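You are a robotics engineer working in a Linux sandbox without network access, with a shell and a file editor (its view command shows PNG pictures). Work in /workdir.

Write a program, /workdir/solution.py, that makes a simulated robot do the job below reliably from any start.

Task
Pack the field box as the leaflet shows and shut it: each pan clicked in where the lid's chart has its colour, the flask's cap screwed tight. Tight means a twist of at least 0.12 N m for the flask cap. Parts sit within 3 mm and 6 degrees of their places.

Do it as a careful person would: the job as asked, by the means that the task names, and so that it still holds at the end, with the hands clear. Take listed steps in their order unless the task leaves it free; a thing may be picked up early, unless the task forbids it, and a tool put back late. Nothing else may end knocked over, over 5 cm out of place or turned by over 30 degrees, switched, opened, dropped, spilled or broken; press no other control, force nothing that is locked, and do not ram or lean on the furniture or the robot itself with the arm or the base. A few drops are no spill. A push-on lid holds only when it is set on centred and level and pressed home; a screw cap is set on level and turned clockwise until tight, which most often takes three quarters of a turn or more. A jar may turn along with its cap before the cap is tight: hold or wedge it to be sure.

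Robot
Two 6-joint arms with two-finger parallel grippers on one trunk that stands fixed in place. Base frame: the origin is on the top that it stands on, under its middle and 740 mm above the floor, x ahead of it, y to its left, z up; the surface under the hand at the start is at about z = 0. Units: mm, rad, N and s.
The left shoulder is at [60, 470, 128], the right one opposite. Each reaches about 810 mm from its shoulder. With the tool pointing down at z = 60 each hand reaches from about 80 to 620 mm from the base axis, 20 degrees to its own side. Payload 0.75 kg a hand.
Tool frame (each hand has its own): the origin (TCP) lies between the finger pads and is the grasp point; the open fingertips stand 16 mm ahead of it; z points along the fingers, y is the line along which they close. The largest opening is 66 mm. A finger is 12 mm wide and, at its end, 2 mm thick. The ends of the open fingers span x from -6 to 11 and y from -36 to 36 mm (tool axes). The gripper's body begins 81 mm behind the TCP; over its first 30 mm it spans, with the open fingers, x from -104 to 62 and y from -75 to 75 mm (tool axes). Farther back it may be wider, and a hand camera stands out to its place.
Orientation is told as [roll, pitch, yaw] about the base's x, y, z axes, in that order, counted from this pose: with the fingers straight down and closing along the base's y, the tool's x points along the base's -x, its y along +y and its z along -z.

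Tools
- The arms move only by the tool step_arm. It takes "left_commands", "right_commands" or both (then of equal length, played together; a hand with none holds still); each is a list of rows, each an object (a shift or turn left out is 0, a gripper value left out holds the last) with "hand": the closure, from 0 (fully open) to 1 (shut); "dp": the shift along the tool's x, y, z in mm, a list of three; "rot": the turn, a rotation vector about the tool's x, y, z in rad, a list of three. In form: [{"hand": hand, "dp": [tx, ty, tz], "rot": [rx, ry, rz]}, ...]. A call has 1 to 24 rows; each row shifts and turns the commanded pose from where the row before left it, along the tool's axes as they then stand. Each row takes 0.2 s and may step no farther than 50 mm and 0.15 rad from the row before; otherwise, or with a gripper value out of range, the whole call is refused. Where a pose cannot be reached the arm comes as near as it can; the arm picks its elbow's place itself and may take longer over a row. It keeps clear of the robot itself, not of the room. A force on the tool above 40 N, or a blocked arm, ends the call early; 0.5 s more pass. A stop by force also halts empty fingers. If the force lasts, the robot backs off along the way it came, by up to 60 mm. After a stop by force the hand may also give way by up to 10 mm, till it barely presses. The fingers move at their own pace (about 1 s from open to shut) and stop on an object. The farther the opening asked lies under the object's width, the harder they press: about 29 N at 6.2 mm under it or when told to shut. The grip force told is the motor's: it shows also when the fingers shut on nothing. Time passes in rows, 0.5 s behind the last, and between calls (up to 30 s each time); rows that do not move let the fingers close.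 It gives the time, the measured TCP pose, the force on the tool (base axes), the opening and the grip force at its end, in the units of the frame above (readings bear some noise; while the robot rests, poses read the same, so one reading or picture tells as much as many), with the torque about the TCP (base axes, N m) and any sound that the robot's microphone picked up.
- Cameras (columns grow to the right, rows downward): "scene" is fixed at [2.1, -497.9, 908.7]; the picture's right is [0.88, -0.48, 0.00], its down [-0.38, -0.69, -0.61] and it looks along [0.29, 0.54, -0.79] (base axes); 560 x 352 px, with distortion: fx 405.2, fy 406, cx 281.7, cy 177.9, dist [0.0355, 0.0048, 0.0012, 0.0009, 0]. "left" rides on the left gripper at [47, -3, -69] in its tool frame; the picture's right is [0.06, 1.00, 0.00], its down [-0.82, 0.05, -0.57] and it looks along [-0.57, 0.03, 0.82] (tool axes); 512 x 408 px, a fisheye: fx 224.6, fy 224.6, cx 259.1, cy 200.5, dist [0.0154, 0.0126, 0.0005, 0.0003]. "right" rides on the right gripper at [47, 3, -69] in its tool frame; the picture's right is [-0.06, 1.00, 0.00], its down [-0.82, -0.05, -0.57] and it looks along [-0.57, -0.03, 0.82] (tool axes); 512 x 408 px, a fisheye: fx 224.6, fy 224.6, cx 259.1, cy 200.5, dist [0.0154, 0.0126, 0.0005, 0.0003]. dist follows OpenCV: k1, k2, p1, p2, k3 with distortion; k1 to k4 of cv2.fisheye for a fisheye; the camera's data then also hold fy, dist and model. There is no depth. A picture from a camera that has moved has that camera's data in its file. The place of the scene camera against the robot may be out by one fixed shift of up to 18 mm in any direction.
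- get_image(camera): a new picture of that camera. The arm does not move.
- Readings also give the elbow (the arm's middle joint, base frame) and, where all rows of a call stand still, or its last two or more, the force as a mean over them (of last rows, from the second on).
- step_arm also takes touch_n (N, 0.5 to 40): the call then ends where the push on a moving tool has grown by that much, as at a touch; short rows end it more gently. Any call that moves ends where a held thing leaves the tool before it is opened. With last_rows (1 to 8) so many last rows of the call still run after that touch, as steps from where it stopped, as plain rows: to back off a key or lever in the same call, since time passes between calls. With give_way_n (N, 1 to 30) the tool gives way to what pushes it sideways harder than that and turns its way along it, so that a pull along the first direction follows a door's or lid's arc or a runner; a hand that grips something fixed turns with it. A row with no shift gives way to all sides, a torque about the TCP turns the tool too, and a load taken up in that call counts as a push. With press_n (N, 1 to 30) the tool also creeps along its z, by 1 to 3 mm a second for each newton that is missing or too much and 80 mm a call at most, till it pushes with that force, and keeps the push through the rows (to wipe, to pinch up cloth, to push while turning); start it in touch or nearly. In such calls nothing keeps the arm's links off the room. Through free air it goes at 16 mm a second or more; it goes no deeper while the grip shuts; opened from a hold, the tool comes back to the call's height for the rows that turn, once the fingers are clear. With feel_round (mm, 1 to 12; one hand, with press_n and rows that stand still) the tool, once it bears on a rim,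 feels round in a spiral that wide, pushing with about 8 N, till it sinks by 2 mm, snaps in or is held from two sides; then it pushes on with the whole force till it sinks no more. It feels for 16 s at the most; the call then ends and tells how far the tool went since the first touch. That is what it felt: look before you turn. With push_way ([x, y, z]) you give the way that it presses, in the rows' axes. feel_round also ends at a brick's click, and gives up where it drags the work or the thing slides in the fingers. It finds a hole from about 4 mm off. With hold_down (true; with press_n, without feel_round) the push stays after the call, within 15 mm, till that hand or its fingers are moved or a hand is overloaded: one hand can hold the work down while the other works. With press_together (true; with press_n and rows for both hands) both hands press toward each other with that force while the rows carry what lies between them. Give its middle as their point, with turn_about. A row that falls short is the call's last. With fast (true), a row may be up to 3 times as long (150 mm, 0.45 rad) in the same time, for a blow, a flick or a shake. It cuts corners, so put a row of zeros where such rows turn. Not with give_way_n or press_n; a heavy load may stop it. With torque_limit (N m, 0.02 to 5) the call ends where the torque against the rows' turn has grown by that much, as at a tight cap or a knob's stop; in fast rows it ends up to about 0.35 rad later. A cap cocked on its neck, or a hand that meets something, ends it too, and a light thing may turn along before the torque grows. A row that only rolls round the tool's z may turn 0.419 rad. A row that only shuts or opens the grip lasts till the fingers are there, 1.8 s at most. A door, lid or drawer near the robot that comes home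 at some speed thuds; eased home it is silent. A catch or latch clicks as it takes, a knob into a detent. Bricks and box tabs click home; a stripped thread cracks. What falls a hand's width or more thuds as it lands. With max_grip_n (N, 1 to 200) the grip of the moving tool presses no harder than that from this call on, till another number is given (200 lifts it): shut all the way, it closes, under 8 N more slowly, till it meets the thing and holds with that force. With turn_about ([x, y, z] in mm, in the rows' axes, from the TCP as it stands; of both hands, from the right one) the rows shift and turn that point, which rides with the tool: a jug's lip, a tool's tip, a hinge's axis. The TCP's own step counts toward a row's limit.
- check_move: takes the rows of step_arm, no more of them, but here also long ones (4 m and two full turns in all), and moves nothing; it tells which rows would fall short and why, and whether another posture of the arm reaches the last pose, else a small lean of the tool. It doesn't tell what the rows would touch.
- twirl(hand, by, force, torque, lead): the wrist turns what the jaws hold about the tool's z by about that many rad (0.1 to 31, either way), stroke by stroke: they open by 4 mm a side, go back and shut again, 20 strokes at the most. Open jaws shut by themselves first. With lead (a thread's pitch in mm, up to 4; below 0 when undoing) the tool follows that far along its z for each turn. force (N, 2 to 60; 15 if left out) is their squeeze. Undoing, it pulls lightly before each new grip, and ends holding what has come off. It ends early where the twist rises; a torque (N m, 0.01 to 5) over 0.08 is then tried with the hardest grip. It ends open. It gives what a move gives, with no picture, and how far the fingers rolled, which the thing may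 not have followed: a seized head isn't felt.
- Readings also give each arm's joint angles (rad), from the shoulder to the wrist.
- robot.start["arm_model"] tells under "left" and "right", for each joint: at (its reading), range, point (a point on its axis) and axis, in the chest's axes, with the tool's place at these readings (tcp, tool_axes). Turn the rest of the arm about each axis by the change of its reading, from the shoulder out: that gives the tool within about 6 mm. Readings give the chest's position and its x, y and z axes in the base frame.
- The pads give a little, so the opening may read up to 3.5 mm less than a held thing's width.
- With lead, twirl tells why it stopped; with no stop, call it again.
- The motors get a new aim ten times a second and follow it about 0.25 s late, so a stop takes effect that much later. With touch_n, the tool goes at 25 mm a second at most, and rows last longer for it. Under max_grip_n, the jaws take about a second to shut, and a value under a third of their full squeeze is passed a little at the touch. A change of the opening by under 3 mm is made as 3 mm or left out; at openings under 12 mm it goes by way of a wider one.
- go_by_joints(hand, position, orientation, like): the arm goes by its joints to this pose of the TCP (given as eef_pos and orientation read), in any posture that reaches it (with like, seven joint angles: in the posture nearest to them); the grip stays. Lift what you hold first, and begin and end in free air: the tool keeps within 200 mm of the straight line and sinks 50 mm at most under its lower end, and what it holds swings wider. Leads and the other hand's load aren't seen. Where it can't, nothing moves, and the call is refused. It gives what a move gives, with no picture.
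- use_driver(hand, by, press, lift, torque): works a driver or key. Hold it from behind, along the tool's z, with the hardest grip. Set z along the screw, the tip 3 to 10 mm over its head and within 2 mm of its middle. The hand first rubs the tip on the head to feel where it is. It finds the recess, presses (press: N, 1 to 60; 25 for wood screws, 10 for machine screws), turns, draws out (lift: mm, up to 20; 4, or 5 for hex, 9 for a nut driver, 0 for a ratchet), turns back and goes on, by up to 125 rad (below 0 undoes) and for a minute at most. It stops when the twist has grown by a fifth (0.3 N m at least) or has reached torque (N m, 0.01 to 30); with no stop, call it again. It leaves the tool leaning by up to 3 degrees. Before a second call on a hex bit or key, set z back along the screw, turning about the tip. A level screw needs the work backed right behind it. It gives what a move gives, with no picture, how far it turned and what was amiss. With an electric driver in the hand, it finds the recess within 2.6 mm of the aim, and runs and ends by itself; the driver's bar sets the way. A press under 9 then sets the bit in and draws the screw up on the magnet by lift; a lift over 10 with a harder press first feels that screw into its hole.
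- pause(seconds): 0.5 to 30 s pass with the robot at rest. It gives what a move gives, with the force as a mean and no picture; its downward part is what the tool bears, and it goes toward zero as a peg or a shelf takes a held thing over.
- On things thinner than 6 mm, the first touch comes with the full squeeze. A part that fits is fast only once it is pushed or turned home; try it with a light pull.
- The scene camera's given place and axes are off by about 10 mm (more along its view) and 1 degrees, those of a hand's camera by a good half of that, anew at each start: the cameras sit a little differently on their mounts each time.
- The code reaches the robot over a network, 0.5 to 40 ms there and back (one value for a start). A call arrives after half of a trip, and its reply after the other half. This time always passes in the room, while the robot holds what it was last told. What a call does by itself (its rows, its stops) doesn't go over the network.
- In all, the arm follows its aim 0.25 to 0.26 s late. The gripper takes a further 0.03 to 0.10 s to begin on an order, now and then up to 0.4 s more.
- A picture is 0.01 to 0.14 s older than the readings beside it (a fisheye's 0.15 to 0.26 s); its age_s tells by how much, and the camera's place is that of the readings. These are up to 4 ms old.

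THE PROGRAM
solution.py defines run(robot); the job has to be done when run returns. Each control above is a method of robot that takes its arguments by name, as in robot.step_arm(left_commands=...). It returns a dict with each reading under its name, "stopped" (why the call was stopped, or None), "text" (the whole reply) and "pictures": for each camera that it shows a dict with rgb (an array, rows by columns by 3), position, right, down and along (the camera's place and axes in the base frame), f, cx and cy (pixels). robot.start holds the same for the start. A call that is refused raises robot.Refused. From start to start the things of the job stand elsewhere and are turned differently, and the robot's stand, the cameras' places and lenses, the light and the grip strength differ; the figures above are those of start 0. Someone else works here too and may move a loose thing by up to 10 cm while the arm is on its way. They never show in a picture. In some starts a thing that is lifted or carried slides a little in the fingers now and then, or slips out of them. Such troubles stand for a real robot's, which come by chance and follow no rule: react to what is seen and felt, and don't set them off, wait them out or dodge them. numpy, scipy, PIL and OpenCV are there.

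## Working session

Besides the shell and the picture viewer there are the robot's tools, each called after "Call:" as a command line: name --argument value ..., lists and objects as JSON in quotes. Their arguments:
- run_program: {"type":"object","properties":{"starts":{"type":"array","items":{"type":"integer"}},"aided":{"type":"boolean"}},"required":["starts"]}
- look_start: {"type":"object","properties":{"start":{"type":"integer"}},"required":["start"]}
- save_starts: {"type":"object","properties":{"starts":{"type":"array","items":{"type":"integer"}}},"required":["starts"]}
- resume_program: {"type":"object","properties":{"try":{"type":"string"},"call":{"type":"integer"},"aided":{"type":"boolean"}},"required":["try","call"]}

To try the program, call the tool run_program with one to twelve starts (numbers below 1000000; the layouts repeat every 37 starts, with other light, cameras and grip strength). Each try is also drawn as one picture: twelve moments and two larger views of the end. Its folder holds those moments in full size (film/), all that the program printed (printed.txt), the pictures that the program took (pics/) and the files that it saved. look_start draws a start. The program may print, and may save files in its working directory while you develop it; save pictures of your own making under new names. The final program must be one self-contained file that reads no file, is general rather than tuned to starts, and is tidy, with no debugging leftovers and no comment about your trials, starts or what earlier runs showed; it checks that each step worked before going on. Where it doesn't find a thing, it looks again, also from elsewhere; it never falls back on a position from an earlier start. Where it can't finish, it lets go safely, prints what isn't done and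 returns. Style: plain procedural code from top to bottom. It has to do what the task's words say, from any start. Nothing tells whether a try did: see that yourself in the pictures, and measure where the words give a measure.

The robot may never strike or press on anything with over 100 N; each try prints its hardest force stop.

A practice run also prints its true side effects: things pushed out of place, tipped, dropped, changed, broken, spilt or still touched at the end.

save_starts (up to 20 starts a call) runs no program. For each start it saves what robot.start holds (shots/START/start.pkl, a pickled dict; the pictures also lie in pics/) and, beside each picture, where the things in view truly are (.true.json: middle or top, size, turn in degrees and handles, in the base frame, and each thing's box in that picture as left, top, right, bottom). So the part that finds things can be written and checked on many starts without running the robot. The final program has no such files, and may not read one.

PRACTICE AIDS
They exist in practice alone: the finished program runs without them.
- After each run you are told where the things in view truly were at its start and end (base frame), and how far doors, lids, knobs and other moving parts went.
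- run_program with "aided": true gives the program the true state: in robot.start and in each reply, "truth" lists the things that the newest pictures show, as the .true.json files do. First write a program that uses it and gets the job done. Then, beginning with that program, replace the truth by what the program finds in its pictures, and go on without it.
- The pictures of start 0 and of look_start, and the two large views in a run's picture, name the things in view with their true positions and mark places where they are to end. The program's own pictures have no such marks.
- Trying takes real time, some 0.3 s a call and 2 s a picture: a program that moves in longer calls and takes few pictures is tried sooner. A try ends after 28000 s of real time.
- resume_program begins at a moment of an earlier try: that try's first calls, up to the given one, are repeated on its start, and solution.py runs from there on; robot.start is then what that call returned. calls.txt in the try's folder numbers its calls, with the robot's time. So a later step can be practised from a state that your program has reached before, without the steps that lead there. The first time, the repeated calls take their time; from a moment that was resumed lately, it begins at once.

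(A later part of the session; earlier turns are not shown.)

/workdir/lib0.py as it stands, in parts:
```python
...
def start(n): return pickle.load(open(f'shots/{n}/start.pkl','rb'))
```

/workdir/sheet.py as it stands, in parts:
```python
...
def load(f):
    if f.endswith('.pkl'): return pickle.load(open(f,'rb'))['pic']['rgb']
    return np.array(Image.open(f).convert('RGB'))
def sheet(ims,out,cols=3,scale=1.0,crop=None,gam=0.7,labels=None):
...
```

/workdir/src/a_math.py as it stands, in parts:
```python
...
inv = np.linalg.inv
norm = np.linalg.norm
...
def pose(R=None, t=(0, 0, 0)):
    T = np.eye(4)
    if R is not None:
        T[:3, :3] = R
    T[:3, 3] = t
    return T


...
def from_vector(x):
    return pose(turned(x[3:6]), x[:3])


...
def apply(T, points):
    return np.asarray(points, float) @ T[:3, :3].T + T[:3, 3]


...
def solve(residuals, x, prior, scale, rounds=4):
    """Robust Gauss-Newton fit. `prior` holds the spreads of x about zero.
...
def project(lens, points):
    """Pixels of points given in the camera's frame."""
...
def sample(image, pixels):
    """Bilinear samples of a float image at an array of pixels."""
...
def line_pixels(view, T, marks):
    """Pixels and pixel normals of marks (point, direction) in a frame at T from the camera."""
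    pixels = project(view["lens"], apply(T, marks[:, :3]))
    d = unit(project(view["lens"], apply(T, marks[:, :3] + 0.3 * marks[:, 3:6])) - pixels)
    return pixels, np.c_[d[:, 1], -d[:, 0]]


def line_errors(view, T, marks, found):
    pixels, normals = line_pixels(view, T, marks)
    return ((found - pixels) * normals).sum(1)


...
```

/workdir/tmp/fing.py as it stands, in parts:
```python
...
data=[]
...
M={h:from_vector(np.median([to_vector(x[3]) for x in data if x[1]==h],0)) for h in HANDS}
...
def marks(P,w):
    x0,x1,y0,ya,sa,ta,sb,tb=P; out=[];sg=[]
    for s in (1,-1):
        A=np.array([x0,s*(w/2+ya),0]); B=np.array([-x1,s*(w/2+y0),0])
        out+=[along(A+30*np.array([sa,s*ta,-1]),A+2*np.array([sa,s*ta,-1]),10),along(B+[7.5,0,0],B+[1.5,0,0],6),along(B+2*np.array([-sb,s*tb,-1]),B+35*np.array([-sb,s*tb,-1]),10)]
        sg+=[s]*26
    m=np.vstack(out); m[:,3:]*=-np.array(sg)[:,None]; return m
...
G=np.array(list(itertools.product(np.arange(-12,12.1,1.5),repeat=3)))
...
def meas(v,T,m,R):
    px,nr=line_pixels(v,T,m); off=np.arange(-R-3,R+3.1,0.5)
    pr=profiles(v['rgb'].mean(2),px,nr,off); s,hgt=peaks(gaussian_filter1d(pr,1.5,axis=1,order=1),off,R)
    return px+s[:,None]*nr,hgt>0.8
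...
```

```bash
cd /workdir; cat tmp/fing.py; cat tmp/ba.py; cat tmp/kc.py; cat sheet.py; cat lib0.py
```

```text
import sys,pickle; sys.path.insert(0,'.')
exec(open('src/a_math.py').read())
from sheet import *
from scipy.optimize import least_squares
np.set_printoptions(precision=3,suppress=True,linewidth=200)
ld=lambda f:pickle.load(open(f,'rb'))
data=[]
for n in range(37):
    d=ld(f'shots/{n}/start.pkl')
    for h in HANDS: data.append((n,h,[(view_of(d['pictures'][h]),d[h+'_width'])],inv(read_pose(h,d))@given_camera_pose(d['pictures'][h])))
M={h:from_vector(np.median([to_vector(x[3]) for x in data if x[1]==h],0)) for h in HANDS}
for h in HANDS: print(h,to_vector(M[h]))
L=[ld(f'runs/006_start34/F_{c}.pkl') for c in (0,0.25,0.5,0.75)]
data.append((34,'left',[(view_of(x['pic']),x['r']['left_width']) for x in L],None))
def marks(P,w):
    x0,x1,y0,ya,sa,ta,sb,tb=P; out=[];sg=[]
    for s in (1,-1):
        A=np.array([x0,s*(w/2+ya),0]); B=np.array([-x1,s*(w/2+y0),0])
        out+=[along(A+30*np.array([sa,s*ta,-1]),A+2*np.array([sa,s*ta,-1]),10),along(B+[7.5,0,0],B+[1.5,0,0],6),along(B+2*np.array([-sb,s*tb,-1]),B+35*np.array([-sb,s*tb,-1]),10)]
        sg+=[s]*26
    m=np.vstack(out); m[:,3:]*=-np.array(sg)[:,None]; return m
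P=np.array([4.5,4.5,0,1.2,0.38,0.41,0.38,0.09])
G=np.array(list(itertools.product(np.arange(-12,12.1,1.5),repeat=3)))
X=[]
def meas(v,T,m,R):
    px,nr=line_pixels(v,T,m); off=np.arange(-R-3,R+3.1,0.5)
    pr=profiles(v['rgb'].mean(2),px,nr,off); s,hgt=peaks(gaussian_filter1d(pr,1.5,axis=1,order=1),off,R)
    return px+s[:,None]*nr,hgt>0.8
for n,h,vs,_ in data:
    v,w=vs[0]; m=marks(P,w); T=inv(M[h]); px,nr=line_pixels(v,T,m)
    g=cv2.GaussianBlur(v['grey'],(0,0),1.5)
    pp=project(v['lens'],apply(T,m[None,:,:3]-G[:,None]))
    sc=np.clip(sample(g,pp+2*nr)-sample(g,pp-2*nr),-.2,.3).mean(1); X.append(np.r_[G[sc.argmax()],0,0,0])
X=np.array(X); sig=np.array([5,5,5,.008,.008,.008])
for it in range(5):
    MS=[]
    for i,(n,h,vs,_) in enumerate(data):
        ms=[meas(v,inv(pose(t=X[i,:3])@M[h]@from_vector(np.r_[0,0,0,X[i,3:]])),marks(P,w),[6,4,3,2,2][it]) for v,w in vs]; MS.append(ms)
    def R(i,P,x):
        n,h,vs,_=data[i]
        return np.concatenate([line_errors(v,inv(pose(t=x[:3])@M[h]@from_vector(np.r_[0,0,0,x[3:]])),marks(P,w)[ok],f[ok]) for (v,w),(f,ok) in zip(vs,MS[i])])
    H=np.diag(1/np.array([1,1,1,1,.1,.1,.1,.1])**2);b=np.zeros(8)
    for i in range(len(data)):
        X[i],_=solve(lambda x:R(i,P,x),X[i],sig,0.4)
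        r=R(i,P,X[i]); z=np.r_[P,X[i]]; J=np.stack([(R(i,(z+d)[:8],(z+d)[8:])-r)/1e-5 for d in np.eye(14)*1e-5],1); wt=1/(.16+r*r)
        A=J.T@(J*wt[:,None]); g=J.T@(r*wt); A[8:,8:]+=np.diag(sig**-2.); g[8:]+=X[i]/sig**2
        K=A[:8,8:]@inv(A[8:,8:]); H+=A[:8,:8]-K@A[8:,:8]; b+=g[:8]-K@g[8:]
    print(P,np.median(np.abs(np.concatenate([R(i,P,X[i]) for i in range(len(data))]))),X.mean(0),X.std(0))
    P=P-np.linalg.solve(H,b)
print(np.abs(X).max(0),X[68],X[-1]); print(np.round([np.median(np.abs(R(i,P,X[i]))) for i in range(len(data))],2)); print([int(MS[i][0][1].sum()) for i in range(len(data))])
ims=[]
for i in (0,7,25,40,68,74):
    n,h,vs,_=data[i]; v,w=vs[-1]; im=cv2.resize(v['rgb'].astype(np.uint8),None,fx=3,fy=3,interpolation=cv2.INTER_CUBIC)
    for q in line_pixels(v,inv(pose(t=X[i,:3])@M[h]@from_vector(np.r_[0,0,0,X[i,3:]])),marks(P,w))[0]: cv2.circle(im,tuple(int(a) for a in q*3+1.5),1,(255,0,0),-1)
    ims.append(im)
sheet(ims,'tmp/a.png',2,1,crop=(120*3,145*3,400*3,260*3),gam=0.5)
import sys; sys.path.insert(0,'.')
from geo import *
from sheet import *
from scipy.optimize import least_squares
P0=dict(pu=-114.8,pp=27,pe=0.93,b0=20.5,b1=55.6,f0=-29.8,f1=5.3,pz=7,tu0=41.8,tu1=68.1,tv0=-15.4,tv1=60.7,tz=8.5,su0=83,su1=123.3,sv0=-30.5,sv1=1.8,sz=8.5,eu0=61.8,eu1=106,ev0=-67.3,ev1=-45.4,ez=8.3,wu0=80,wu1=126,wv0=16.7,wv1=62.7,wz=11)
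names=list(P0)
def segs(m):
    S=[]
    for v0,v1 in ((m['b0'],m['b1']),(m['f0'],m['f1'])):
        for i in range(6):
            u=m['pu']+i*m['pp']+(m['pe'] if i==0 else -m['pe'] if i==5 else 0)
            S.append(((u,v0+3,m['pz']),(u,v1-3,m['pz']),3))
        for i in range(5):
            for v in (v0,v1): S.append(((m['pu']+i*m['pp']+4,v,m['pz']),(m['pu']+(i+1)*m['pp']-4,v,m['pz']),2))
    for k in 'tsew':
        u0,u1,v0,v1,z=[m[k+a] for a in ('u0','u1','v0','v1','z')]
        for u in (u0,u1): S.append(((u,v0+3,z),(u,v1-3,z),7 if k=='t' else 3))
        for v in (v0,v1): S.append(((u0+3,v,z),(u1-3,v,z),2 if k=='t' else 4))
    X=[];D=[]
    for a,b,n in S:
        a=np.array(a);b=np.array(b)
        for i in range(n): X.append(a+(b-a)*(i+.5)/n); D.append((b-a)/np.linalg.norm(b-a))
    return np.array(X),np.array(D)
def measure(p,g,T,X,D,R):
    N=np.cross(D,[0,0,1.]); s=np.arange(-R-4,R+4.01,0.25); t=np.linspace(-3.5,3.5,8)
    Q=X[:,None,None]+s[None,:,None,None]*N[:,None,None]+t[None,None,:,None]*D[:,None,None]
    uv=projc(p,app(T,Q)); pr=samp(g,uv).mean(2)
    r=-gaussian_filter1d(pr,4.5,axis=1,order=2)*4.5**2
    r[:,np.abs(s)>R]=-9
    k=r.argmax(1); i=np.arange(len(k)); a,b,c=r[i,k-1],r[i,k],r[i,k+1]
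    so=s[k]+0.25*0.5*(a-c)/(a-2*b+c-1e-9)
    m=projc(p,app(T,X+so[:,None]*N))
    ok=(b>0.03)&(a>-9)&(c>-9)&(m[:,1]>3)&(np.hypot(m[:,0]-256,m[:,1]-204)<245)&(pr.min(1)>np.log(45))
    return m,ok
def res(p,T,X,D,m):
    a=projc(p,app(T,X)); b=projc(p,app(T,X+D*0.5))-a; b/=np.linalg.norm(b,axis=1)[:,None]
    return (m-a)[:,0]*b[:,1]-(m-a)[:,1]*b[:,0]
Tb=Tflat(259,21,-88)
V=[]
X,D=segs(P0)
for i in range(21):
    d=ld(f'runs/006_start34/B_{i}.pkl'); p=d['pic']; g=np.log(p['rgb'].astype(float).mean(2)+3)
    T0=inv(camT(p))@Tb
    gs=cv2.GaussianBlur(g,(0,0),1.0); best=None
    o=ortho(p,T0,-180,180,-120,120,7,1,g.astype(np.float32))
    o=np.clip(cv2.GaussianBlur(o,(0,0),1.2)-cv2.GaussianBlur(o,(0,0),3),-.05,.05)
    for yaw in np.arange(-8,-2,1.):
      for sc in (1.02,1.04,1.06,1.08):
        t=np.zeros((160,290),np.float32)
        for x,dd in zip(X,D):
            q=[app(Tflat(0,0,yaw),(x+k*dd)*sc) for k in (-4,4)]
            cv2.line(t,*[(int((a[0]+145)*16),int((80-a[1])*16)) for a in q],1,1,cv2.LINE_8,4)
        c=cv2.matchTemplate(o,t,cv2.TM_CCORR)[15:66,10:61]; _,mx,_,l=cv2.minMaxLoc(c)
        if best is None or mx>best[0]: best=(mx,yaw,sc,l[0]-25,25-l[1])
    _,yaw,sc,dx,dy=best
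    T=T0@Tflat(dx,dy,yaw); T[:3,3]/=sc
    for R in (5,4,3,2.5,2):
        m,ok=measure(p,g,T,X,D,R)
        s=least_squares(lambda x:res(p,T@expT(x),X[ok],D[ok],m[ok]),np.zeros(6),loss='cauchy',f_scale=R/3,x_scale=[1,1,1,.01,.01,.01]); T=T@expT(s.x)
    print(i,best,ok.sum(),np.median(np.abs(s.fun)))
    if np.median(np.abs(s.fun))<1.0 and ok.sum()>40: V.append([i,p,g,T])
M=dict(P0)
free=[n for n in names if n not in ('pu','pp','f0','pz')]
for it in range(4):
    X,D=segs(M); ms=[measure(p,g,T,X,D,3 if it<2 else 1.5) for i,p,g,T in V]
    def F(x):
        m=dict(M); m.update({n:M[n]+x[j] for j,n in enumerate(free)}); X,D=segs(m); x=x[len(free):].reshape(-1,6)
        return np.concatenate([res(v[1],v[3]@expT(x[j]*[1,1,1,.01,.01,.01]),X[ms[j][1]],D[ms[j][1]],ms[j][0][ms[j][1]]) for j,v in enumerate(V)])
    s=least_squares(F,np.zeros(len(free)+6*len(V)),loss='soft_l1',f_scale=0.3,max_nfev=10)
    for j,n in enumerate(free): M[n]+=s.x[j]
    for j,v in enumerate(V): v[3]=v[3]@expT(s.x[len(free):].reshape(-1,6)[j]*[1,1,1,.01,.01,.01])
    print(np.median(np.abs(s.fun)),{k:round(float(v),2) for k,v in M.items()})
pickle.dump((M,[(v[0],v[3]) for v in V]),open('tmp/ba.pkl','wb'))
import sys; sys.path.insert(0,'.')
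from kin import *
from scipy.optimize import least_squares
M,V=ld('tmp/ba.pkl')
Tb=Tflat(259,21,-88); D=[]
for i,T in V:
    d=ld(f'runs/006_start34/B_{i}.pkl'); q=jq('left',d['r']); Tr=Tread('left',d['r'])
    e=logT(inv(Tr)@fk('left',q)); m=inv(Tr)@camT(d['pic'])
    print(i,q,'fk-read',e[:3],e[3:]*57.3,'mount',m[:3,3],logT(m)[3:]*57.3,d['pic']['age_s'])
    D.append((q,Tr,m,Tb@inv(T),i,d['r']))
m0=D[0][2]
def F(x,out=False):
    r=[]
    for q,Tr,m,Tc,i,_ in D:
        T=fk('left',q+x[:6])@inv(fk('left',q))@Tr@expT(x[6:12])@m0
        e=np.r_[Tc[:3,3]-T[:3,3],Rot.from_matrix(Tc[:3,:3]@T[:3,:3].T).as_rotvec()*57.3]
        if out: print(i,e,_['left_wrist_force'])
        r.append(e*[1,1,1,2,2,2])
    return np.r_[np.concatenate(r),x[6:9]/5,x[9:12]/.01]
s=least_squares(F,np.zeros(12),loss='soft_l1'); print(s.x[:6]*57.3,s.x[6:9],s.x[9:]*57.3); F(s.x,True)
import sys,pickle,numpy as np,cv2
from PIL import Image
def load(f):
    if f.endswith('.pkl'): return pickle.load(open(f,'rb'))['pic']['rgb']
    return np.array(Image.open(f).convert('RGB'))
def sheet(ims,out,cols=3,scale=1.0,crop=None,gam=0.7,labels=None):
    T=[]
    for i,im in enumerate(ims):
        if crop: im=im[crop[1]:crop[3],crop[0]:crop[2]]
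        im=cv2.resize(im,None,fx=scale,fy=scale,interpolation=cv2.INTER_CUBIC)
        im=(255*(im/255.)**gam).astype(np.uint8).copy()
        if labels: cv2.putText(im,str(labels[i]),(3,14),0,0.5,(255,255,0),1)
        T.append(im)
    H=max(t.shape[0] for t in T);W=max(t.shape[1] for t in T)
    o=np.zeros((H*((len(T)+cols-1)//cols),W*cols,3),np.uint8)
    for i,t in enumerate(T): o[i//cols*H:i//cols*H+t.shape[0],i%cols*W:i%cols*W+t.shape[1]]=t
    Image.fromarray(o).save(out)
def plot(series,W=300,H=200,title='',lines=False):
    im=np.full((H,W,3),255,np.uint8)
    X=np.concatenate([np.asarray(s[0],float) for s in series]);Y=np.concatenate([np.asarray(s[1],float) for s in series])
    x0,x1,y0,y1=X.min(),X.max()+1e-9,Y.min(),Y.max()+1e-9
    f=lambda x,y:(int(8+(x-x0)/(x1-x0)*(W-16)),int(H-16-(y-y0)/(y1-y0)*(H-34)))
    if x0<0<x1: cv2.line(im,f(0,y0),f(0,y1),(190,190,190))
    if y0<0<y1: cv2.line(im,f(x0,0),f(x1,0),(190,190,190))
    C=[(220,0,0),(0,150,0),(0,0,220),(200,120,0),(150,0,150),(0,150,150)]
    for i,(x,y) in enumerate(series):
        P=[f(a,b) for a,b in zip(x,y)]
        for k,p in enumerate(P):
            cv2.circle(im,p,2,C[i%6],-1)
            if lines and k: cv2.line(im,P[k-1],p,C[i%6])
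    cv2.putText(im,f'{title} y {y0:.3g}..{y1:.3g}',(3,12),0,0.42,(0,0,0),1); cv2.putText(im,f'x {x0:.3g}..{x1:.3g}',(3,H-3),0,0.42,(0,0,0),1)
    cv2.rectangle(im,(0,0),(W-1,H-1),(0,0,0)); return im
import numpy as np, cv2, pickle, json
from scipy.spatial.transform import Rotation as Rot
def rays(p, uv):
    uv=np.asarray(uv,float).reshape(-1,1,2)
    K=np.array([[p['f'],0,p['cx']],[0,p['fy'],p['cy']],[0,0,1.]])
    d=np.array(p['dist'],float)
    n=cv2.fisheye.undistortPoints(uv,K,d) if p['model']=='fisheye' else cv2.undistortPoints(uv,K,d)
    n=n.reshape(-1,2)
    R=np.array([p['right'],p['down'],p['along']],float)
    return np.c_[n,np.ones(len(n))]@R
def onz(p,uv,z=0):
    r=rays(p,uv); o=np.array(p['position'],float)
    return o+r*((z-o[2])/r[:,2])[:,None]
def proj(p,X):
    R=np.array([p['right'],p['down'],p['along']],float)
    c=(np.asarray(X,float).reshape(-1,3)-np.array(p['position']))@R.T
    K=np.array([[p['f'],0,p['cx']],[0,p['fy'],p['cy']],[0,0,1.]])
    d=np.array(p['dist'],float)
    if p['model']=='fisheye':
        r=np.hypot(c[:,0],c[:,1])+1e-9; th=np.arctan2(r,c[:,2])
        td=th*(1+d[0]*th**2+d[1]*th**4+d[2]*th**6+d[3]*th**8)
        return np.c_[p['cx']+p['f']*td*c[:,0]/r,p['cy']+p['fy']*td*c[:,1]/r]
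    return cv2.projectPoints(c,np.zeros(3),np.zeros(3),K,d)[0].reshape(-1,2)
def start(n): return pickle.load(open(f'shots/{n}/start.pkl','rb'))
```

View /workdir/start0/pics/000_scene.png

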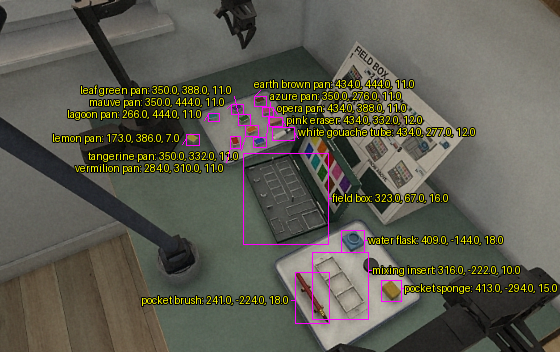

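```bash
cd /workdir; python -c "
from sheet import *
ids=[0,5,12,20,24,27,31,34,38]
sheet([load(f'runs/006_start34/B_{i}.pkl') for i in ids],'tmp/a.png',3,1.0,gam=0.7,labels=ids)
"; cat exp1.py | head -50; cat shots/34/pics/*scene.true.json | head -c 2500
```

```text
def run(robot):
    init(robot); h='left'; log=[]
    play(h,[mk(Rof([0,0,0]),[250,300,200])])
    T0=mk(Rof([0,0,-1.0]),[200,10,90])
    S['r']=robot.go_by_joints(hand=h,position=[200,100,120],orientation=[0,0,-1.0]); S[h]=mk(T0[:3,:3],[200,100,120])
    play(h,[T0]*3)
    rad=np.array([140,-460,0.]);rad/=np.linalg.norm(rad);tan=np.cross([0,0,1],rad)
    for name,d,st in (('tan',tan,0.5),('rad',rad,0.7),('z',np.array([0,0,1.]),0.7)):
        for k in list(range(1,12))+list(range(10,-10,-1))+list(range(-8,1)):
            T=T0.copy(); T[:3,3]+=d*st*k; play(h,[T,T])
            log.append((name,k*st,(now(h)[:3,3]-T0[:3,3])@np.array([tan,rad,[0,0,1]]).T,S['r'][h+'_joint angles'],S['r'][h+'_wrist_force']))
    pickle.dump(log,open('steps.pkl','wb'))
{"time_s": 0.0, "things": [{"name": "field box", "centre": [259.0, 21.0, 16.0], "size": [266.0, 146.0, 31.0], "yaw": -88.0, "tilt": 0, "foot_top_z": [0.0, 31.0], "box": [229, 159, 345, 226]}, {"name": "white gouache tube", "centre": [384.0, 227.0, 12.0], "size": [22.0, 72.0, 16.0], "yaw": -87.0, "tilt": 5, "foot_top_z": [3.0, 21.0], "box": [197, 130, 206, 159]}, {"name": "water flask", "centre": [370.0, -191.0, 18.0], "size": [42.0, 42.0, 27.0], "yaw": -87.0, "tilt": 0, "foot_top_z": [4.0, 31.0], "box": [362, 135, 383, 154]}, {"name": "pocket sponge", "centre": [379.0, -340.0, 15.0], "size": [36.0, 28.0, 22.0], "yaw": -82.0, "tilt": 0, "foot_top_z": [4.0, 26.0], "box": [425, 132, 444, 146]}, {"name": "pink eraser", "centre": [384.0, 282.0, 12.0], "size": [40.0, 18.0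, 16.0], "yaw": 0.0, "tilt": 0, "foot_top_z": [4.0, 20.0], "box": [174, 136, 183, 154]}, {"name": "pocket brush", "centre": [204.0, -275.0, 18.0], "size": [135.0, 11.0, 11.0], "yaw": -87.0, "tilt": 5, "foot_top_z": [12.0, 23.0], "box": [386, 206, 444, 215]}, {"name": "mixing insert", "centre": [280.0, -271.0, 10.0], "size": [162.0, 52.0, 11.0], "yaw": -87.0, "tilt": 0, "foot_top_z": [4.0, 15.0], "box": [373, 167, 444, 193]}, {"name": "lemon pan", "centre": [118.0, 336.0, 7.0], "size": [22.0, 32.0, 13.0], "yaw": -93.0, "tilt": 0, "foot_top_z": [0.0, 13.0], "box": [144, 248, 157, 264]}, {"name": "tangerine pan", "centre": [300.0, 282.0, 11.0], "size": [22.0, 32.0, 13.0], "yaw": -86.0, "tilt": 0, "foot_top_z": [4.0, 17.0], "box": [171, 171, 183, 186]}, {"name": "vermilion pan", "centre": [101.0, 271.0, 7.0], "size": [22.0, 32.0, 13.0], "yaw": -106.0, "tilt": 0, "foot_top_z": [0.0, 13.0], "box": [171, 255, 186, 271]}, {"name": "opera pan", "centre": [384.0, 338.0, 11.0], "size": [22.0, 32.0, 13.0], "yaw": -96.0, "tilt": 0, "foot_top_z": [4.0, 17.0], "box": [149, 138, 162, 153]}, {"name": "mauve pan", "centre": [300.0, 394.0, 11.0], "size": [22.0, 32.0, 13.0], "yaw": -84.0, "tilt": 0, "foot_top_z": [4.0, 17.0], "box": [124, 172, 136, 187]}, {"name": "azure pan", "centre": [300.0, 226.0, 11.0], "size": [22.0, 32.0, 13.0], "yaw": -89.0, "tilt": 0, "foot_top_z": [4.0, 17.0], "box": [196, 171, 205, 185]}, {"name": "lagoon pan", "centre": [216.0, 394.0, 11.0], "size": [22.0, 32.0, 13.0], "yaw": -94.0, "tilt": 0, "foot_top_z": [4.0, 17.0], "box": [121, 207, 134, 222]}, {"name": "leaf green pan", "centre": [300.0, 338.0, 11.0], "size": [22.0, 32.0, 13.0], "yaw": -82.0, "tilt": 0, "foot_top_z": [4.0, 17.0], 
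```

View /workdir/tmp/a.png

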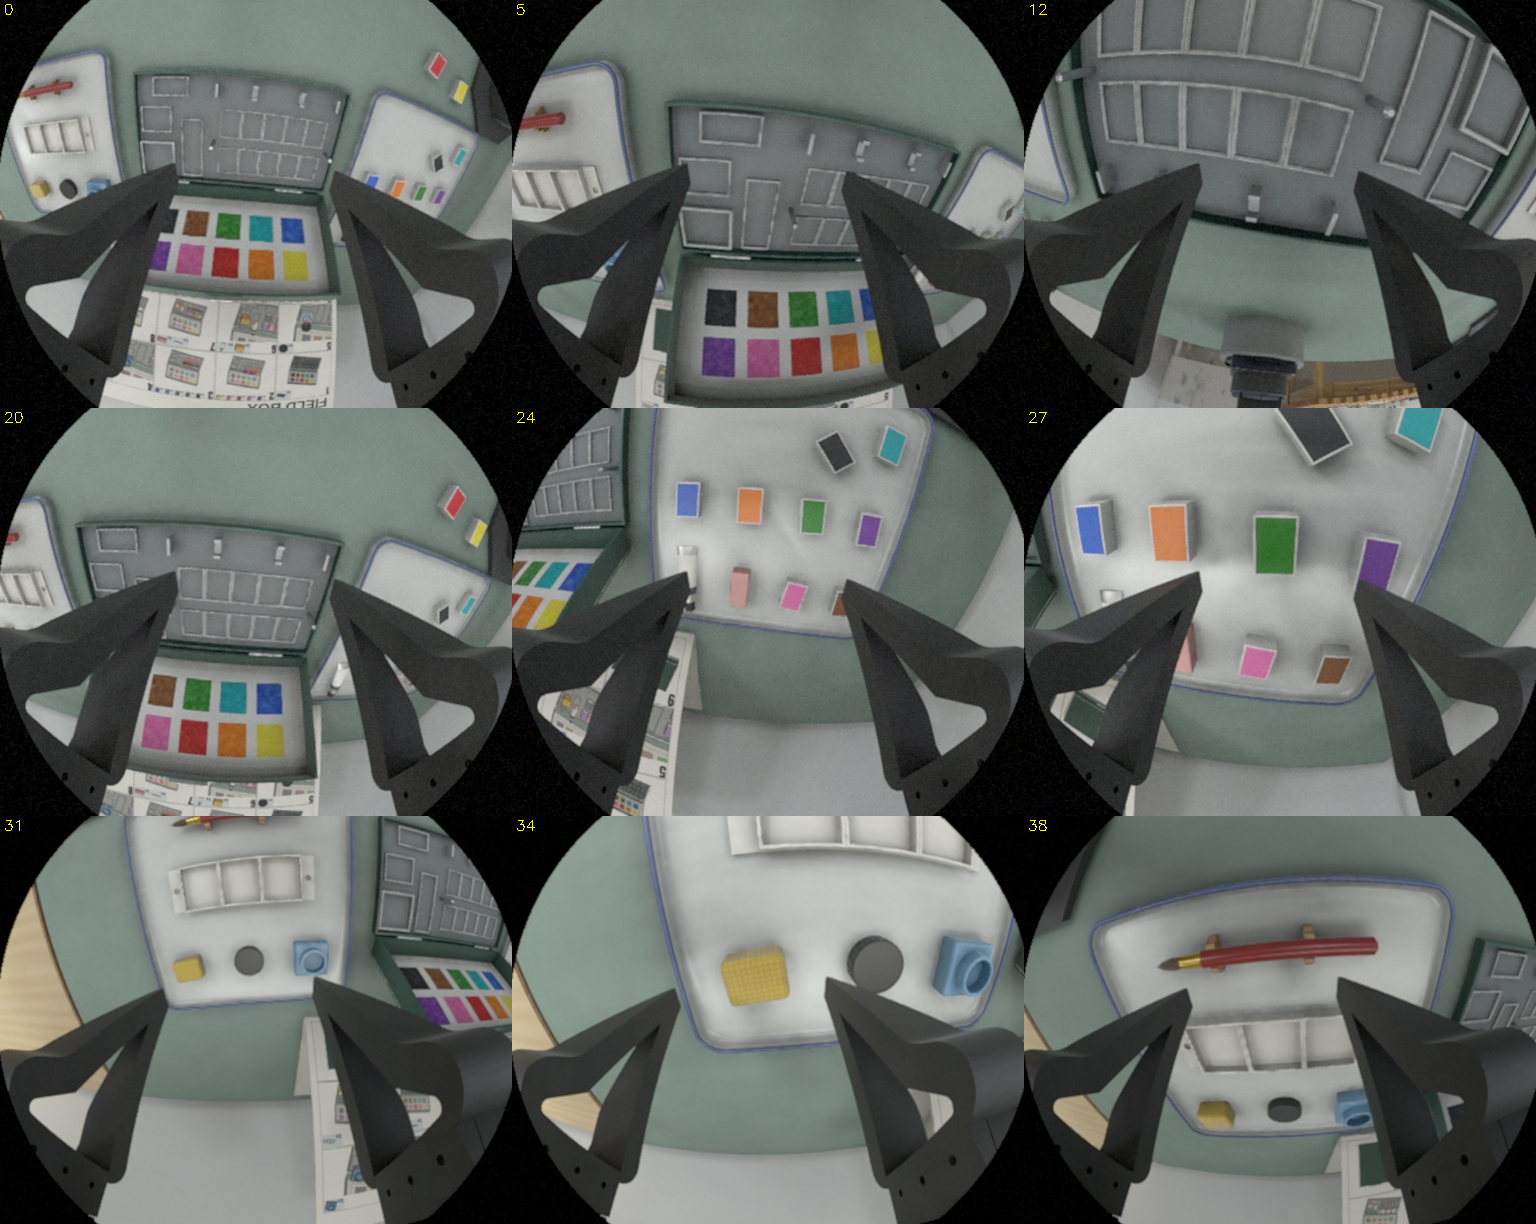

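```bash
cd /workdir; python -c "
from sheet import *
ims=[load(f'runs/006_start34/B_{i}.pkl') for i in (27,12,38)]+[load(f'runs/006_start34/F_{c}.pkl') for c in (0.5,0.75,1.0)]
sheet(ims,'tmp/a.png',2,3.0,crop=(120,145,400,275),gam=0.5)
"
```

```text
(no output)
```

View /workdir/tmp/a.png

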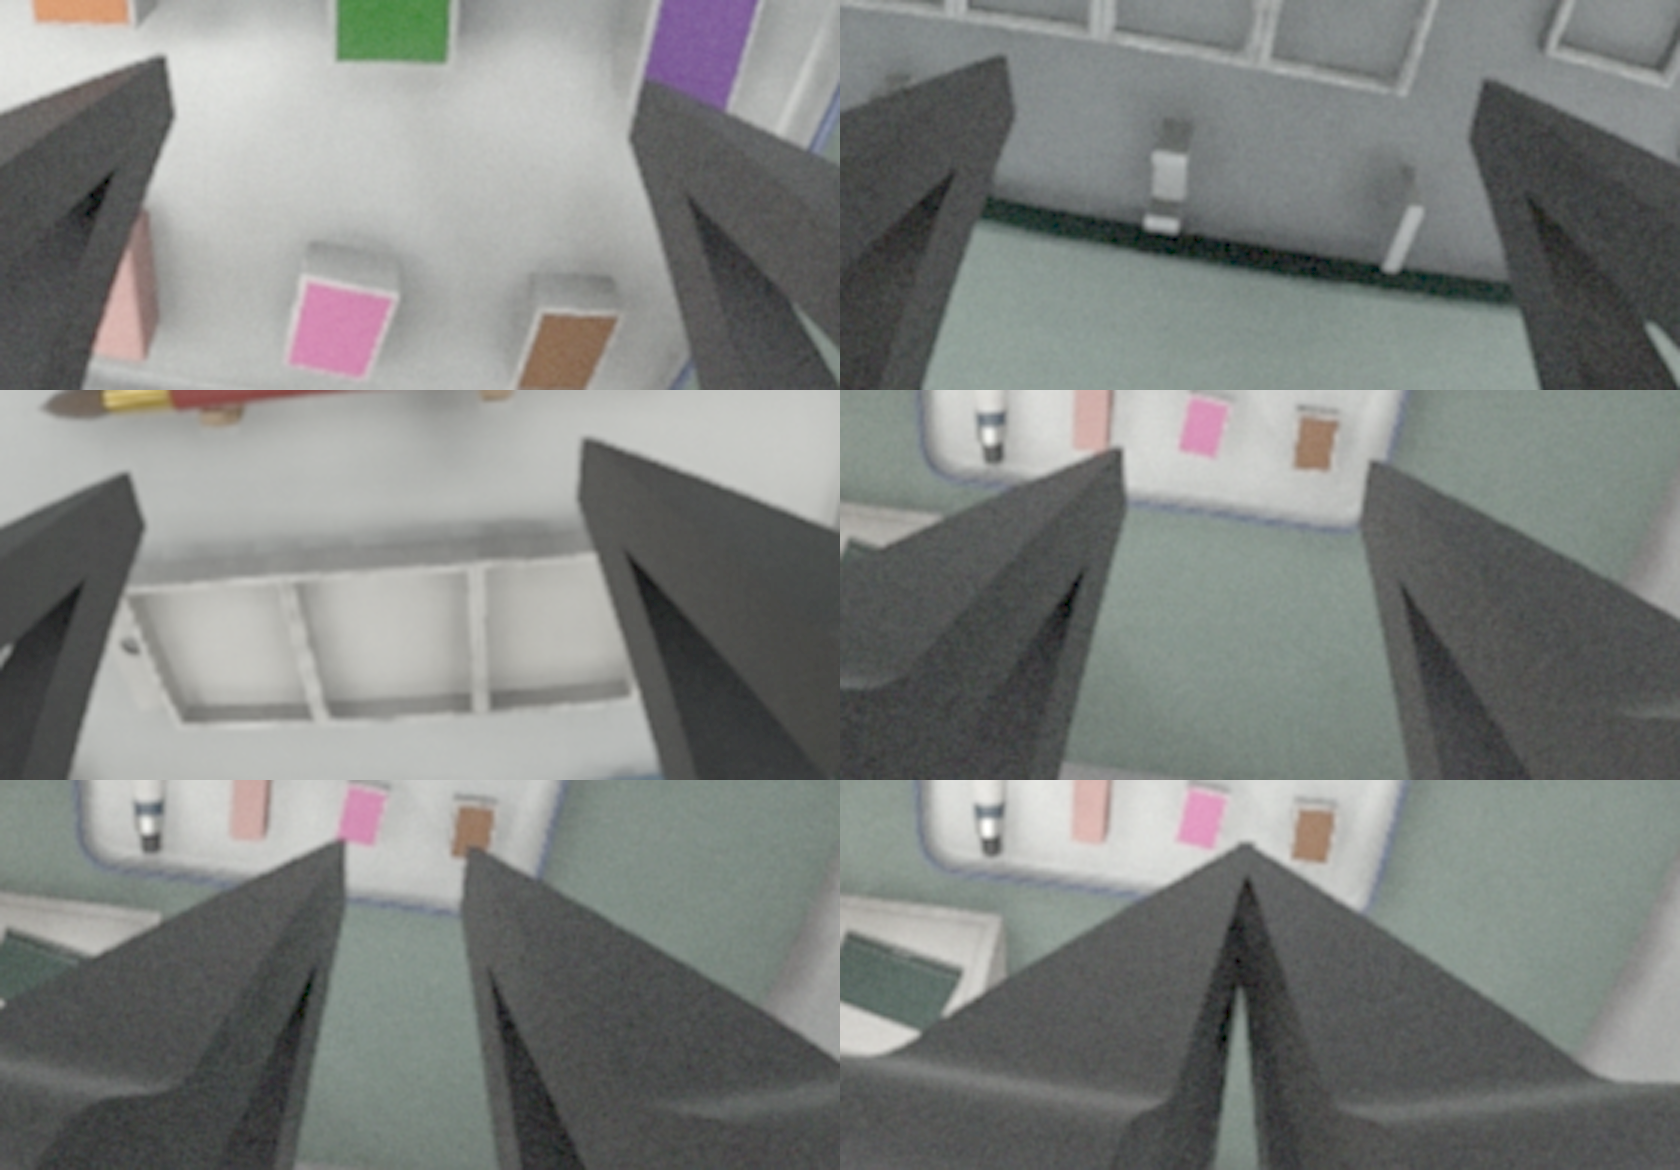

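```bash
cd /workdir; cat > tmp/fing2.py <<'E'
src=open('tmp/fing.py').read()
exec(src[:src.index('for it in range(5)')])
n,h,vs,_=data[-1]
P=np.array([8.16,0.87,0.01,1.0,0.39,0.3,0.347,0.092])
sel=np.tile(np.r_[np.zeros(10),np.ones(16)],2)>0
v,w=vs[0]; m=marks(P,w)[sel]; T=inv(M[h]); px,nr=line_pixels(v,T,m)
g=cv2.GaussianBlur(v['grey'],(0,0),1.5)
pp=project(v['lens'],apply(T,m[None,:,:3]-G[:,None]))
sc=np.clip(sample(g,pp+2*nr)-sample(g,pp-2*nr),-.2,.3).mean(1); x=np.r_[G[sc.argmax()],0,0,0]
TT=lambda x:inv(pose(t=x[:3])@M[h]@from_vector(np.r_[0,0,0,x[3:]]))
for R in (6,4,2,2):
    ms=[meas(v,TT(x),marks(P,w)[sel],R) for v,w in vs]
    f=lambda x:np.concatenate([line_errors(v,TT(x),marks(P,w)[sel][ok],fd[ok]) for (v,w),(fd,ok) in zip(vs,ms)])
    x,_=solve(f,x,sig,0.4); print(x,np.median(np.abs(f(x))))
best=[]
for ya in np.arange(0,4,0.5):
  for sa in np.arange(0.1,0.7,0.04):
    for ta in np.arange(0,0.6,0.04):
        Q=P.copy();Q[3:6]=ya,sa,ta; s=0
        for v,w in vs:
            px,nr=line_pixels(v,TT(x),marks(Q,w)[~sel]); s+=np.clip(sample(v['grey'],px+1.5*nr)-sample(v['grey'],px-1.5*nr),-1,1).mean()
        best.append((s,ya,sa,ta))
best.sort(reverse=True); print(np.array(best[:10]))
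E
python tmp/fing2.py
```

```text
left [ 47.028  -2.8   -84.906  -0.49   -0.461   1.46 ]
right [ 47.56    3.229 -84.245  -0.469  -0.498   1.574]
[1.423 1.06  4.085 0.002 0.01  0.007] 0.09821214527372374
[1.437 1.103 4.069 0.002 0.009 0.007] 0.09607859233010875
[1.438 1.104 4.069 0.002 0.009 0.007] 0.0958580048580018
[1.438 1.104 4.069 0.002 0.009 0.007] 0.09583264179168838
[[3.165 3.    0.22  0.4  ]
 [3.156 3.    0.26  0.32 ]
 [3.151 3.5   0.18  0.48 ]
 [3.146 3.5   0.22  0.4  ]
 [3.141 3.5   0.26  0.28 ]
 [3.092 2.5   0.22  0.44 ]
 [3.089 2.5   0.18  0.52 ]
 [3.058 3.5   0.22  0.36 ]
 [3.039 3.    0.18  0.48 ]
 [3.032 2.5   0.26  0.32 ]]
```

```bash
cd /workdir; sed -i 's/^P=np.array(\[4.5,4.5,0,1.2,0.38,0.41,0.38,0.09\])/P=np.array([9.5,0.87,0.01,1.3,0.24,0.36,0.347,0.092])/' tmp/fing.py; python tmp/fing.py
```

```text
left [ 47.028  -2.8   -84.906  -0.49   -0.461   1.46 ]
right [ 47.56    3.229 -84.245  -0.469  -0.498   1.574]
[9.5   0.87  0.01  1.3   0.24  0.36  0.347 0.092] 0.24252998361797223 [ 0.872  0.16   1.187 -0.009  0.002 -0.001] [4.6   3.564 5.817 0.005 0.004 0.005]
[ 9.21   0.766 -0.002  1.552  0.209  0.409  0.353  0.094] 0.07908921672510091 [ 0.122  0.12   0.386 -0.001  0.002 -0.001] [4.653 3.519 5.835 0.004 0.006 0.006]
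[ 9.126  0.771 -0.016  1.702  0.201  0.429  0.353  0.095] 0.06358752725607054 [ 0.026  0.135  0.32  -0.     0.002 -0.001] [4.694 3.504 5.833 0.004 0.006 0.006]
[ 9.107  0.795 -0.014  1.704  0.2    0.434  0.353  0.095] 0.0627329378605271 [ 0.016  0.135  0.31  -0.     0.002 -0.001] [4.704 3.498 5.83  0.004 0.006 0.006]
[ 9.106  0.807 -0.014  1.677  0.199  0.436  0.353  0.095] 0.0624647414783734 [ 0.004  0.135  0.31  -0.     0.002 -0.001] [4.708 3.499 5.829 0.004 0.006 0.006]
[12.888  9.21  15.145  0.01   0.014  0.016] [ 1.644  0.817  4.242 -0.     0.012  0.006] [1.555 1.005 4.242 0.001 0.01  0.006]
[0.07 0.04 0.05 0.06 0.06 0.05 0.04 0.05 0.07 0.05 0.07 0.08 0.09 0.07 0.04 0.06 0.1  0.05 0.07 0.07 0.09 0.13 0.07 0.06 0.06 0.1  0.05 0.06 0.05 0.05 0.08 0.13 0.05 0.04 0.04 0.08 0.05 0.05 0.05
 0.05 0.06 0.06 0.07 0.09 0.07 0.07 0.06 0.08 0.07 0.04 0.05 0.05 0.08 0.06 0.06 0.09 0.08 0.04 0.07 0.07 0.04 0.04 0.06 0.03 0.07 0.05 0.05 0.09 0.08 0.05 0.09 0.06 0.06 0.07 0.1 ]
[52, 52, 49, 51, 51, 52, 52, 48, 52, 48, 52, 49, 51, 50, 52, 47, 51, 52, 52, 52, 52, 41, 51, 51, 49, 50, 52, 52, 52, 52, 52, 51, 52, 52, 49, 41, 52, 52, 52, 47, 52, 52, 52, 45, 52, 50, 52, 45, 50, 50, 50, 52, 51, 52, 51, 46, 52, 51, 52, 52, 50, 52, 52, 46, 51, 51, 52, 51, 52, 52, 52, 52, 52, 52, 52]
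```

View /workdir/tmp/a.png

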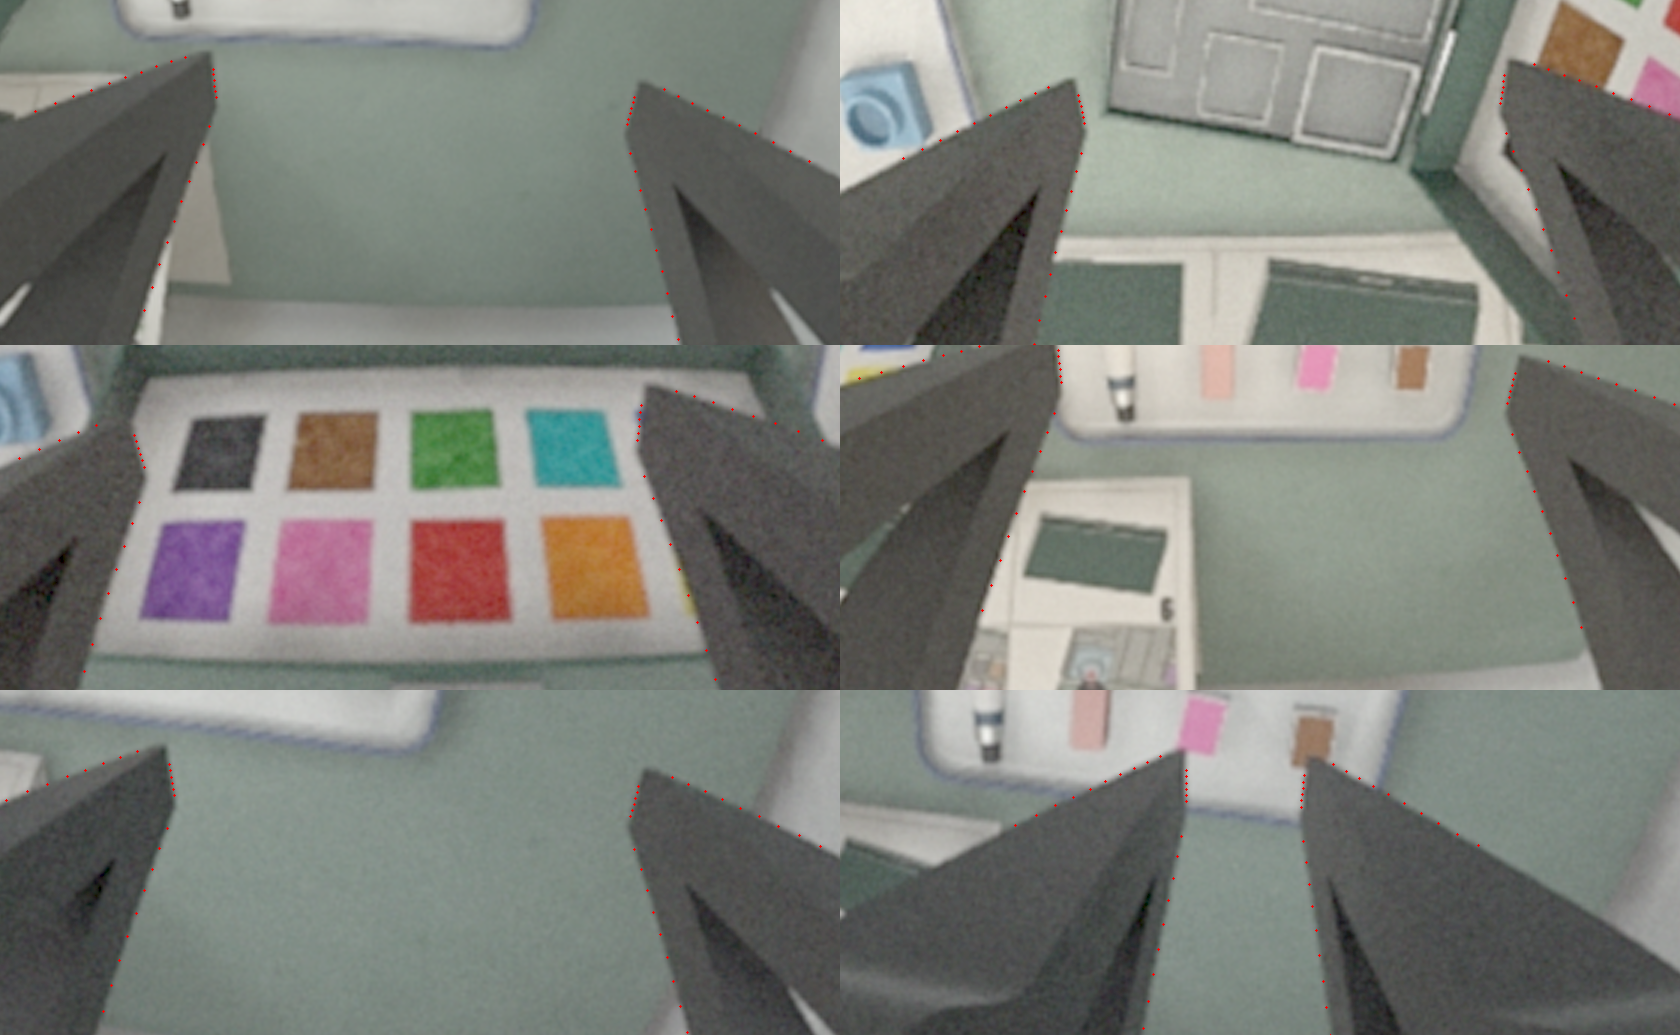

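```bash
cd /workdir
cat > tmp/reach.py <<'E'
import json,glob,numpy as np
T={'p1':(-101,38),'p5':(7,38),'p6':(-101,-12),'p10':(7,-12),'flask':(103,40),'sponge':(103,-14),'tube':(55,24),'brush':(-46,-54),'eraser':(84,-56),'insert':(-47,12)}
print(' '*22,'     '.join('%-6s'%k for k in T))
rows=[]
for n in range(37):
    th={}
    for f in glob.glob(f'shots/{n}/pics/*.true.json'):
        for t in json.load(open(f))['things']: th[t['name']]=t
    b=th['field box']; a=np.radians(b['yaw']); c=np.array(b['centre'][:2]); R=np.array([[np.cos(a),-np.sin(a)],[np.sin(a),np.cos(a)]])
    rows.append((b['yaw'],'%2d %4d %4d %5d  '%(n,*c,b['yaw'])+'   '.join('%3d/%3d '%tuple(np.linalg.norm(c+R@v-s) for s in ([60,470],[60,-470])) for v in T.values())))
for r in sorted(rows): print(r[1])
E
python tmp/reach.py
```

```text
                       p1         p5         p6         p10        flask      sponge     tube       brush      eraser     insert
 1  294   73  -175  543/615    492/554    502/655    446/598    465/512    413/563    462/545    436/660    377/609    493/604 
10  254   53  -173  533/580    494/520    489/620    446/565    479/480    425/532    469/512    427/627    385/577    487/570 
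28  216   43  -172  520/554    490/498    474/595    441/544    484/462    430/515    470/492    415/604    388/560    478/547 
18  283   83  -167  519/631    481/561    475/668    433/602    468/508    414/556    457/545    412/666    374/602    473/615 
22  301   65   -99  428/694    501/591    389/682    469/576    577/502    546/483    529/541    401/620    509/492    444/635 
 0  323   67   -96  436/705    511/605    399/690    479/587    587/520    557/496    539/556    411/626    520/500    454/646 
19  235   19   -95  417/626    507/523    389/615    484/509    593/434    572/416    543/473    419/553    541/425    448/567 
31  254   15   -95  431/630    519/528    401/616    495/512    604/440    582/420    554/478    429/554    549/426    459/570 
12  253   28   -94  418/641    507/539    388/628    483/523    592/452    570/431    542/490    417/565    538/438    447/582 
 2  310   81   -93  412/712    491/613    376/696    461/594    570/529    542/504    521/564    393/631    506/506    432/653 
15  304   29   -92  445/663    530/565    413/644    504/544    613/484    588/456    563/516    437/579    554/456    471/603 
20  270   84   -92  381/700    465/599    348/685    439/582    548/512    524/490    499/549    373/622    491/495    406/640 
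36  270   31   -92  422/651    511/551    393/635    487/532    596/466    574/442    546/502    421/571    542/445    451/591 
 6  234   20   -91  409/627    504/526    385/613    484/509    592/440    574/418    542/477    420/550    545/423    444/568 
17  302   25   -91  445/658    532/561    414/639    506/539    616/481    592/452    566/513    440/573    559/451    472/598 
24  265   17   -91  429/636    520/537    402/619    498/517    607/453    587/428    557/488    433/555    555/430    460/576 
26  292   71   -91  403/696    488/597    371/679    461/577    570/514    546/488    521/548    394/614    512/490    428/636 
32  302   88   -90  396/716    479/618    363/697    451/597    561/535    535/508    511/569    385/632    501/509    420/656 
23  259   28   -88  412/644    506/546    387/626    486/525    595/464    577/437    544/497    422/560    547/437    446/584 
34  259   21   -88  418/637    512/540    393/619    493/518    601/458    583/431    551/491    429/553    554/430    452/577 
33  252   27   -87  407/640    503/543    384/622    485/521    593/461    576/434    542/494    422/556    548/433    443/580 
 8  306   67   -86  407/697    496/603    378/676    473/578    582/526    560/494    532/555    407/609    528/490    437/637 
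21  296   25   -85  431/654    525/562    407/632    505/536    614/487    595/454    563/515    441/564    565/447    466/595 
35  310   82   -82  393/711    484/621    366/687    463/593    571/547    552/513    521/574    398/619    521/505    425/652 
14  316   74   -81  401/706    494/617    375/681    473/588    581/546    562/510    531/571    408/612    532/500    434/647 
 3  271   19   -12  410/560    472/571    455/510    511/522    538/599    575/548    515/569    517/471    594/502    461/537 
 5  230   40   -12  380/573    435/576    426/523    476/526    497/596    536/545    476/569    486/480    556/499    427/546 
27  217  -28    -3  458/488    489/507    507/438    535/459    532/543    578/495    522/509    560/405    606/449    496/469 
11  253   40     2  405/551    439/583    455/503    485/537    485/627    530/580    473/590    507/478    557/535    444/540 
25  293   95     5  369/607    411/648    417/560    455/603    465/697    507/653    448/658    473/542    531/608    411/602 
 4  247   43    18  429/523    429/580    479/479    478/541    449/643    500/605    451/599    517/475    535/562    451/528 
30  266   30    18  446/514    449/574    495/471    498/536    471/640    522/603    472/595    536/469    557/561    470/521 
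13  291   44   162  585/546    506/524    555/594    471/574    448/521    404/575    464/536    485/623    385/616    527/558 
29  304  100   166  544/607    464/581    515/655    429/630    406/572    362/626    422/589    446/681    343/668    486/617 
 7  228   52   169  541/533    479/509    503/580    436/559    441/505    390/559    444/520    435/608    360/600    487/544 
 9  221   11   170  573/495    516/468    533/542    472/518    483/462    431/516    484/478    466/568    399/557    521/504 
16  280   47   178  563/572    507/523    524/615    462/570    473/494    422/547    474/521    457/629    389/592    511/569 
```

```bash
cd /workdir; python -c "
from sheet import *
ids=[0,1,3,4,7,9,12,15,19,22,26,31]
sheet([pickle.load(open(f'shots/{i}/start.pkl','rb'))['pictures']['scene']['rgb'] for i in ids],'tmp/a.png',3,1.0,gam=0.8,labels=ids)
"
```

```text
(no output)
```

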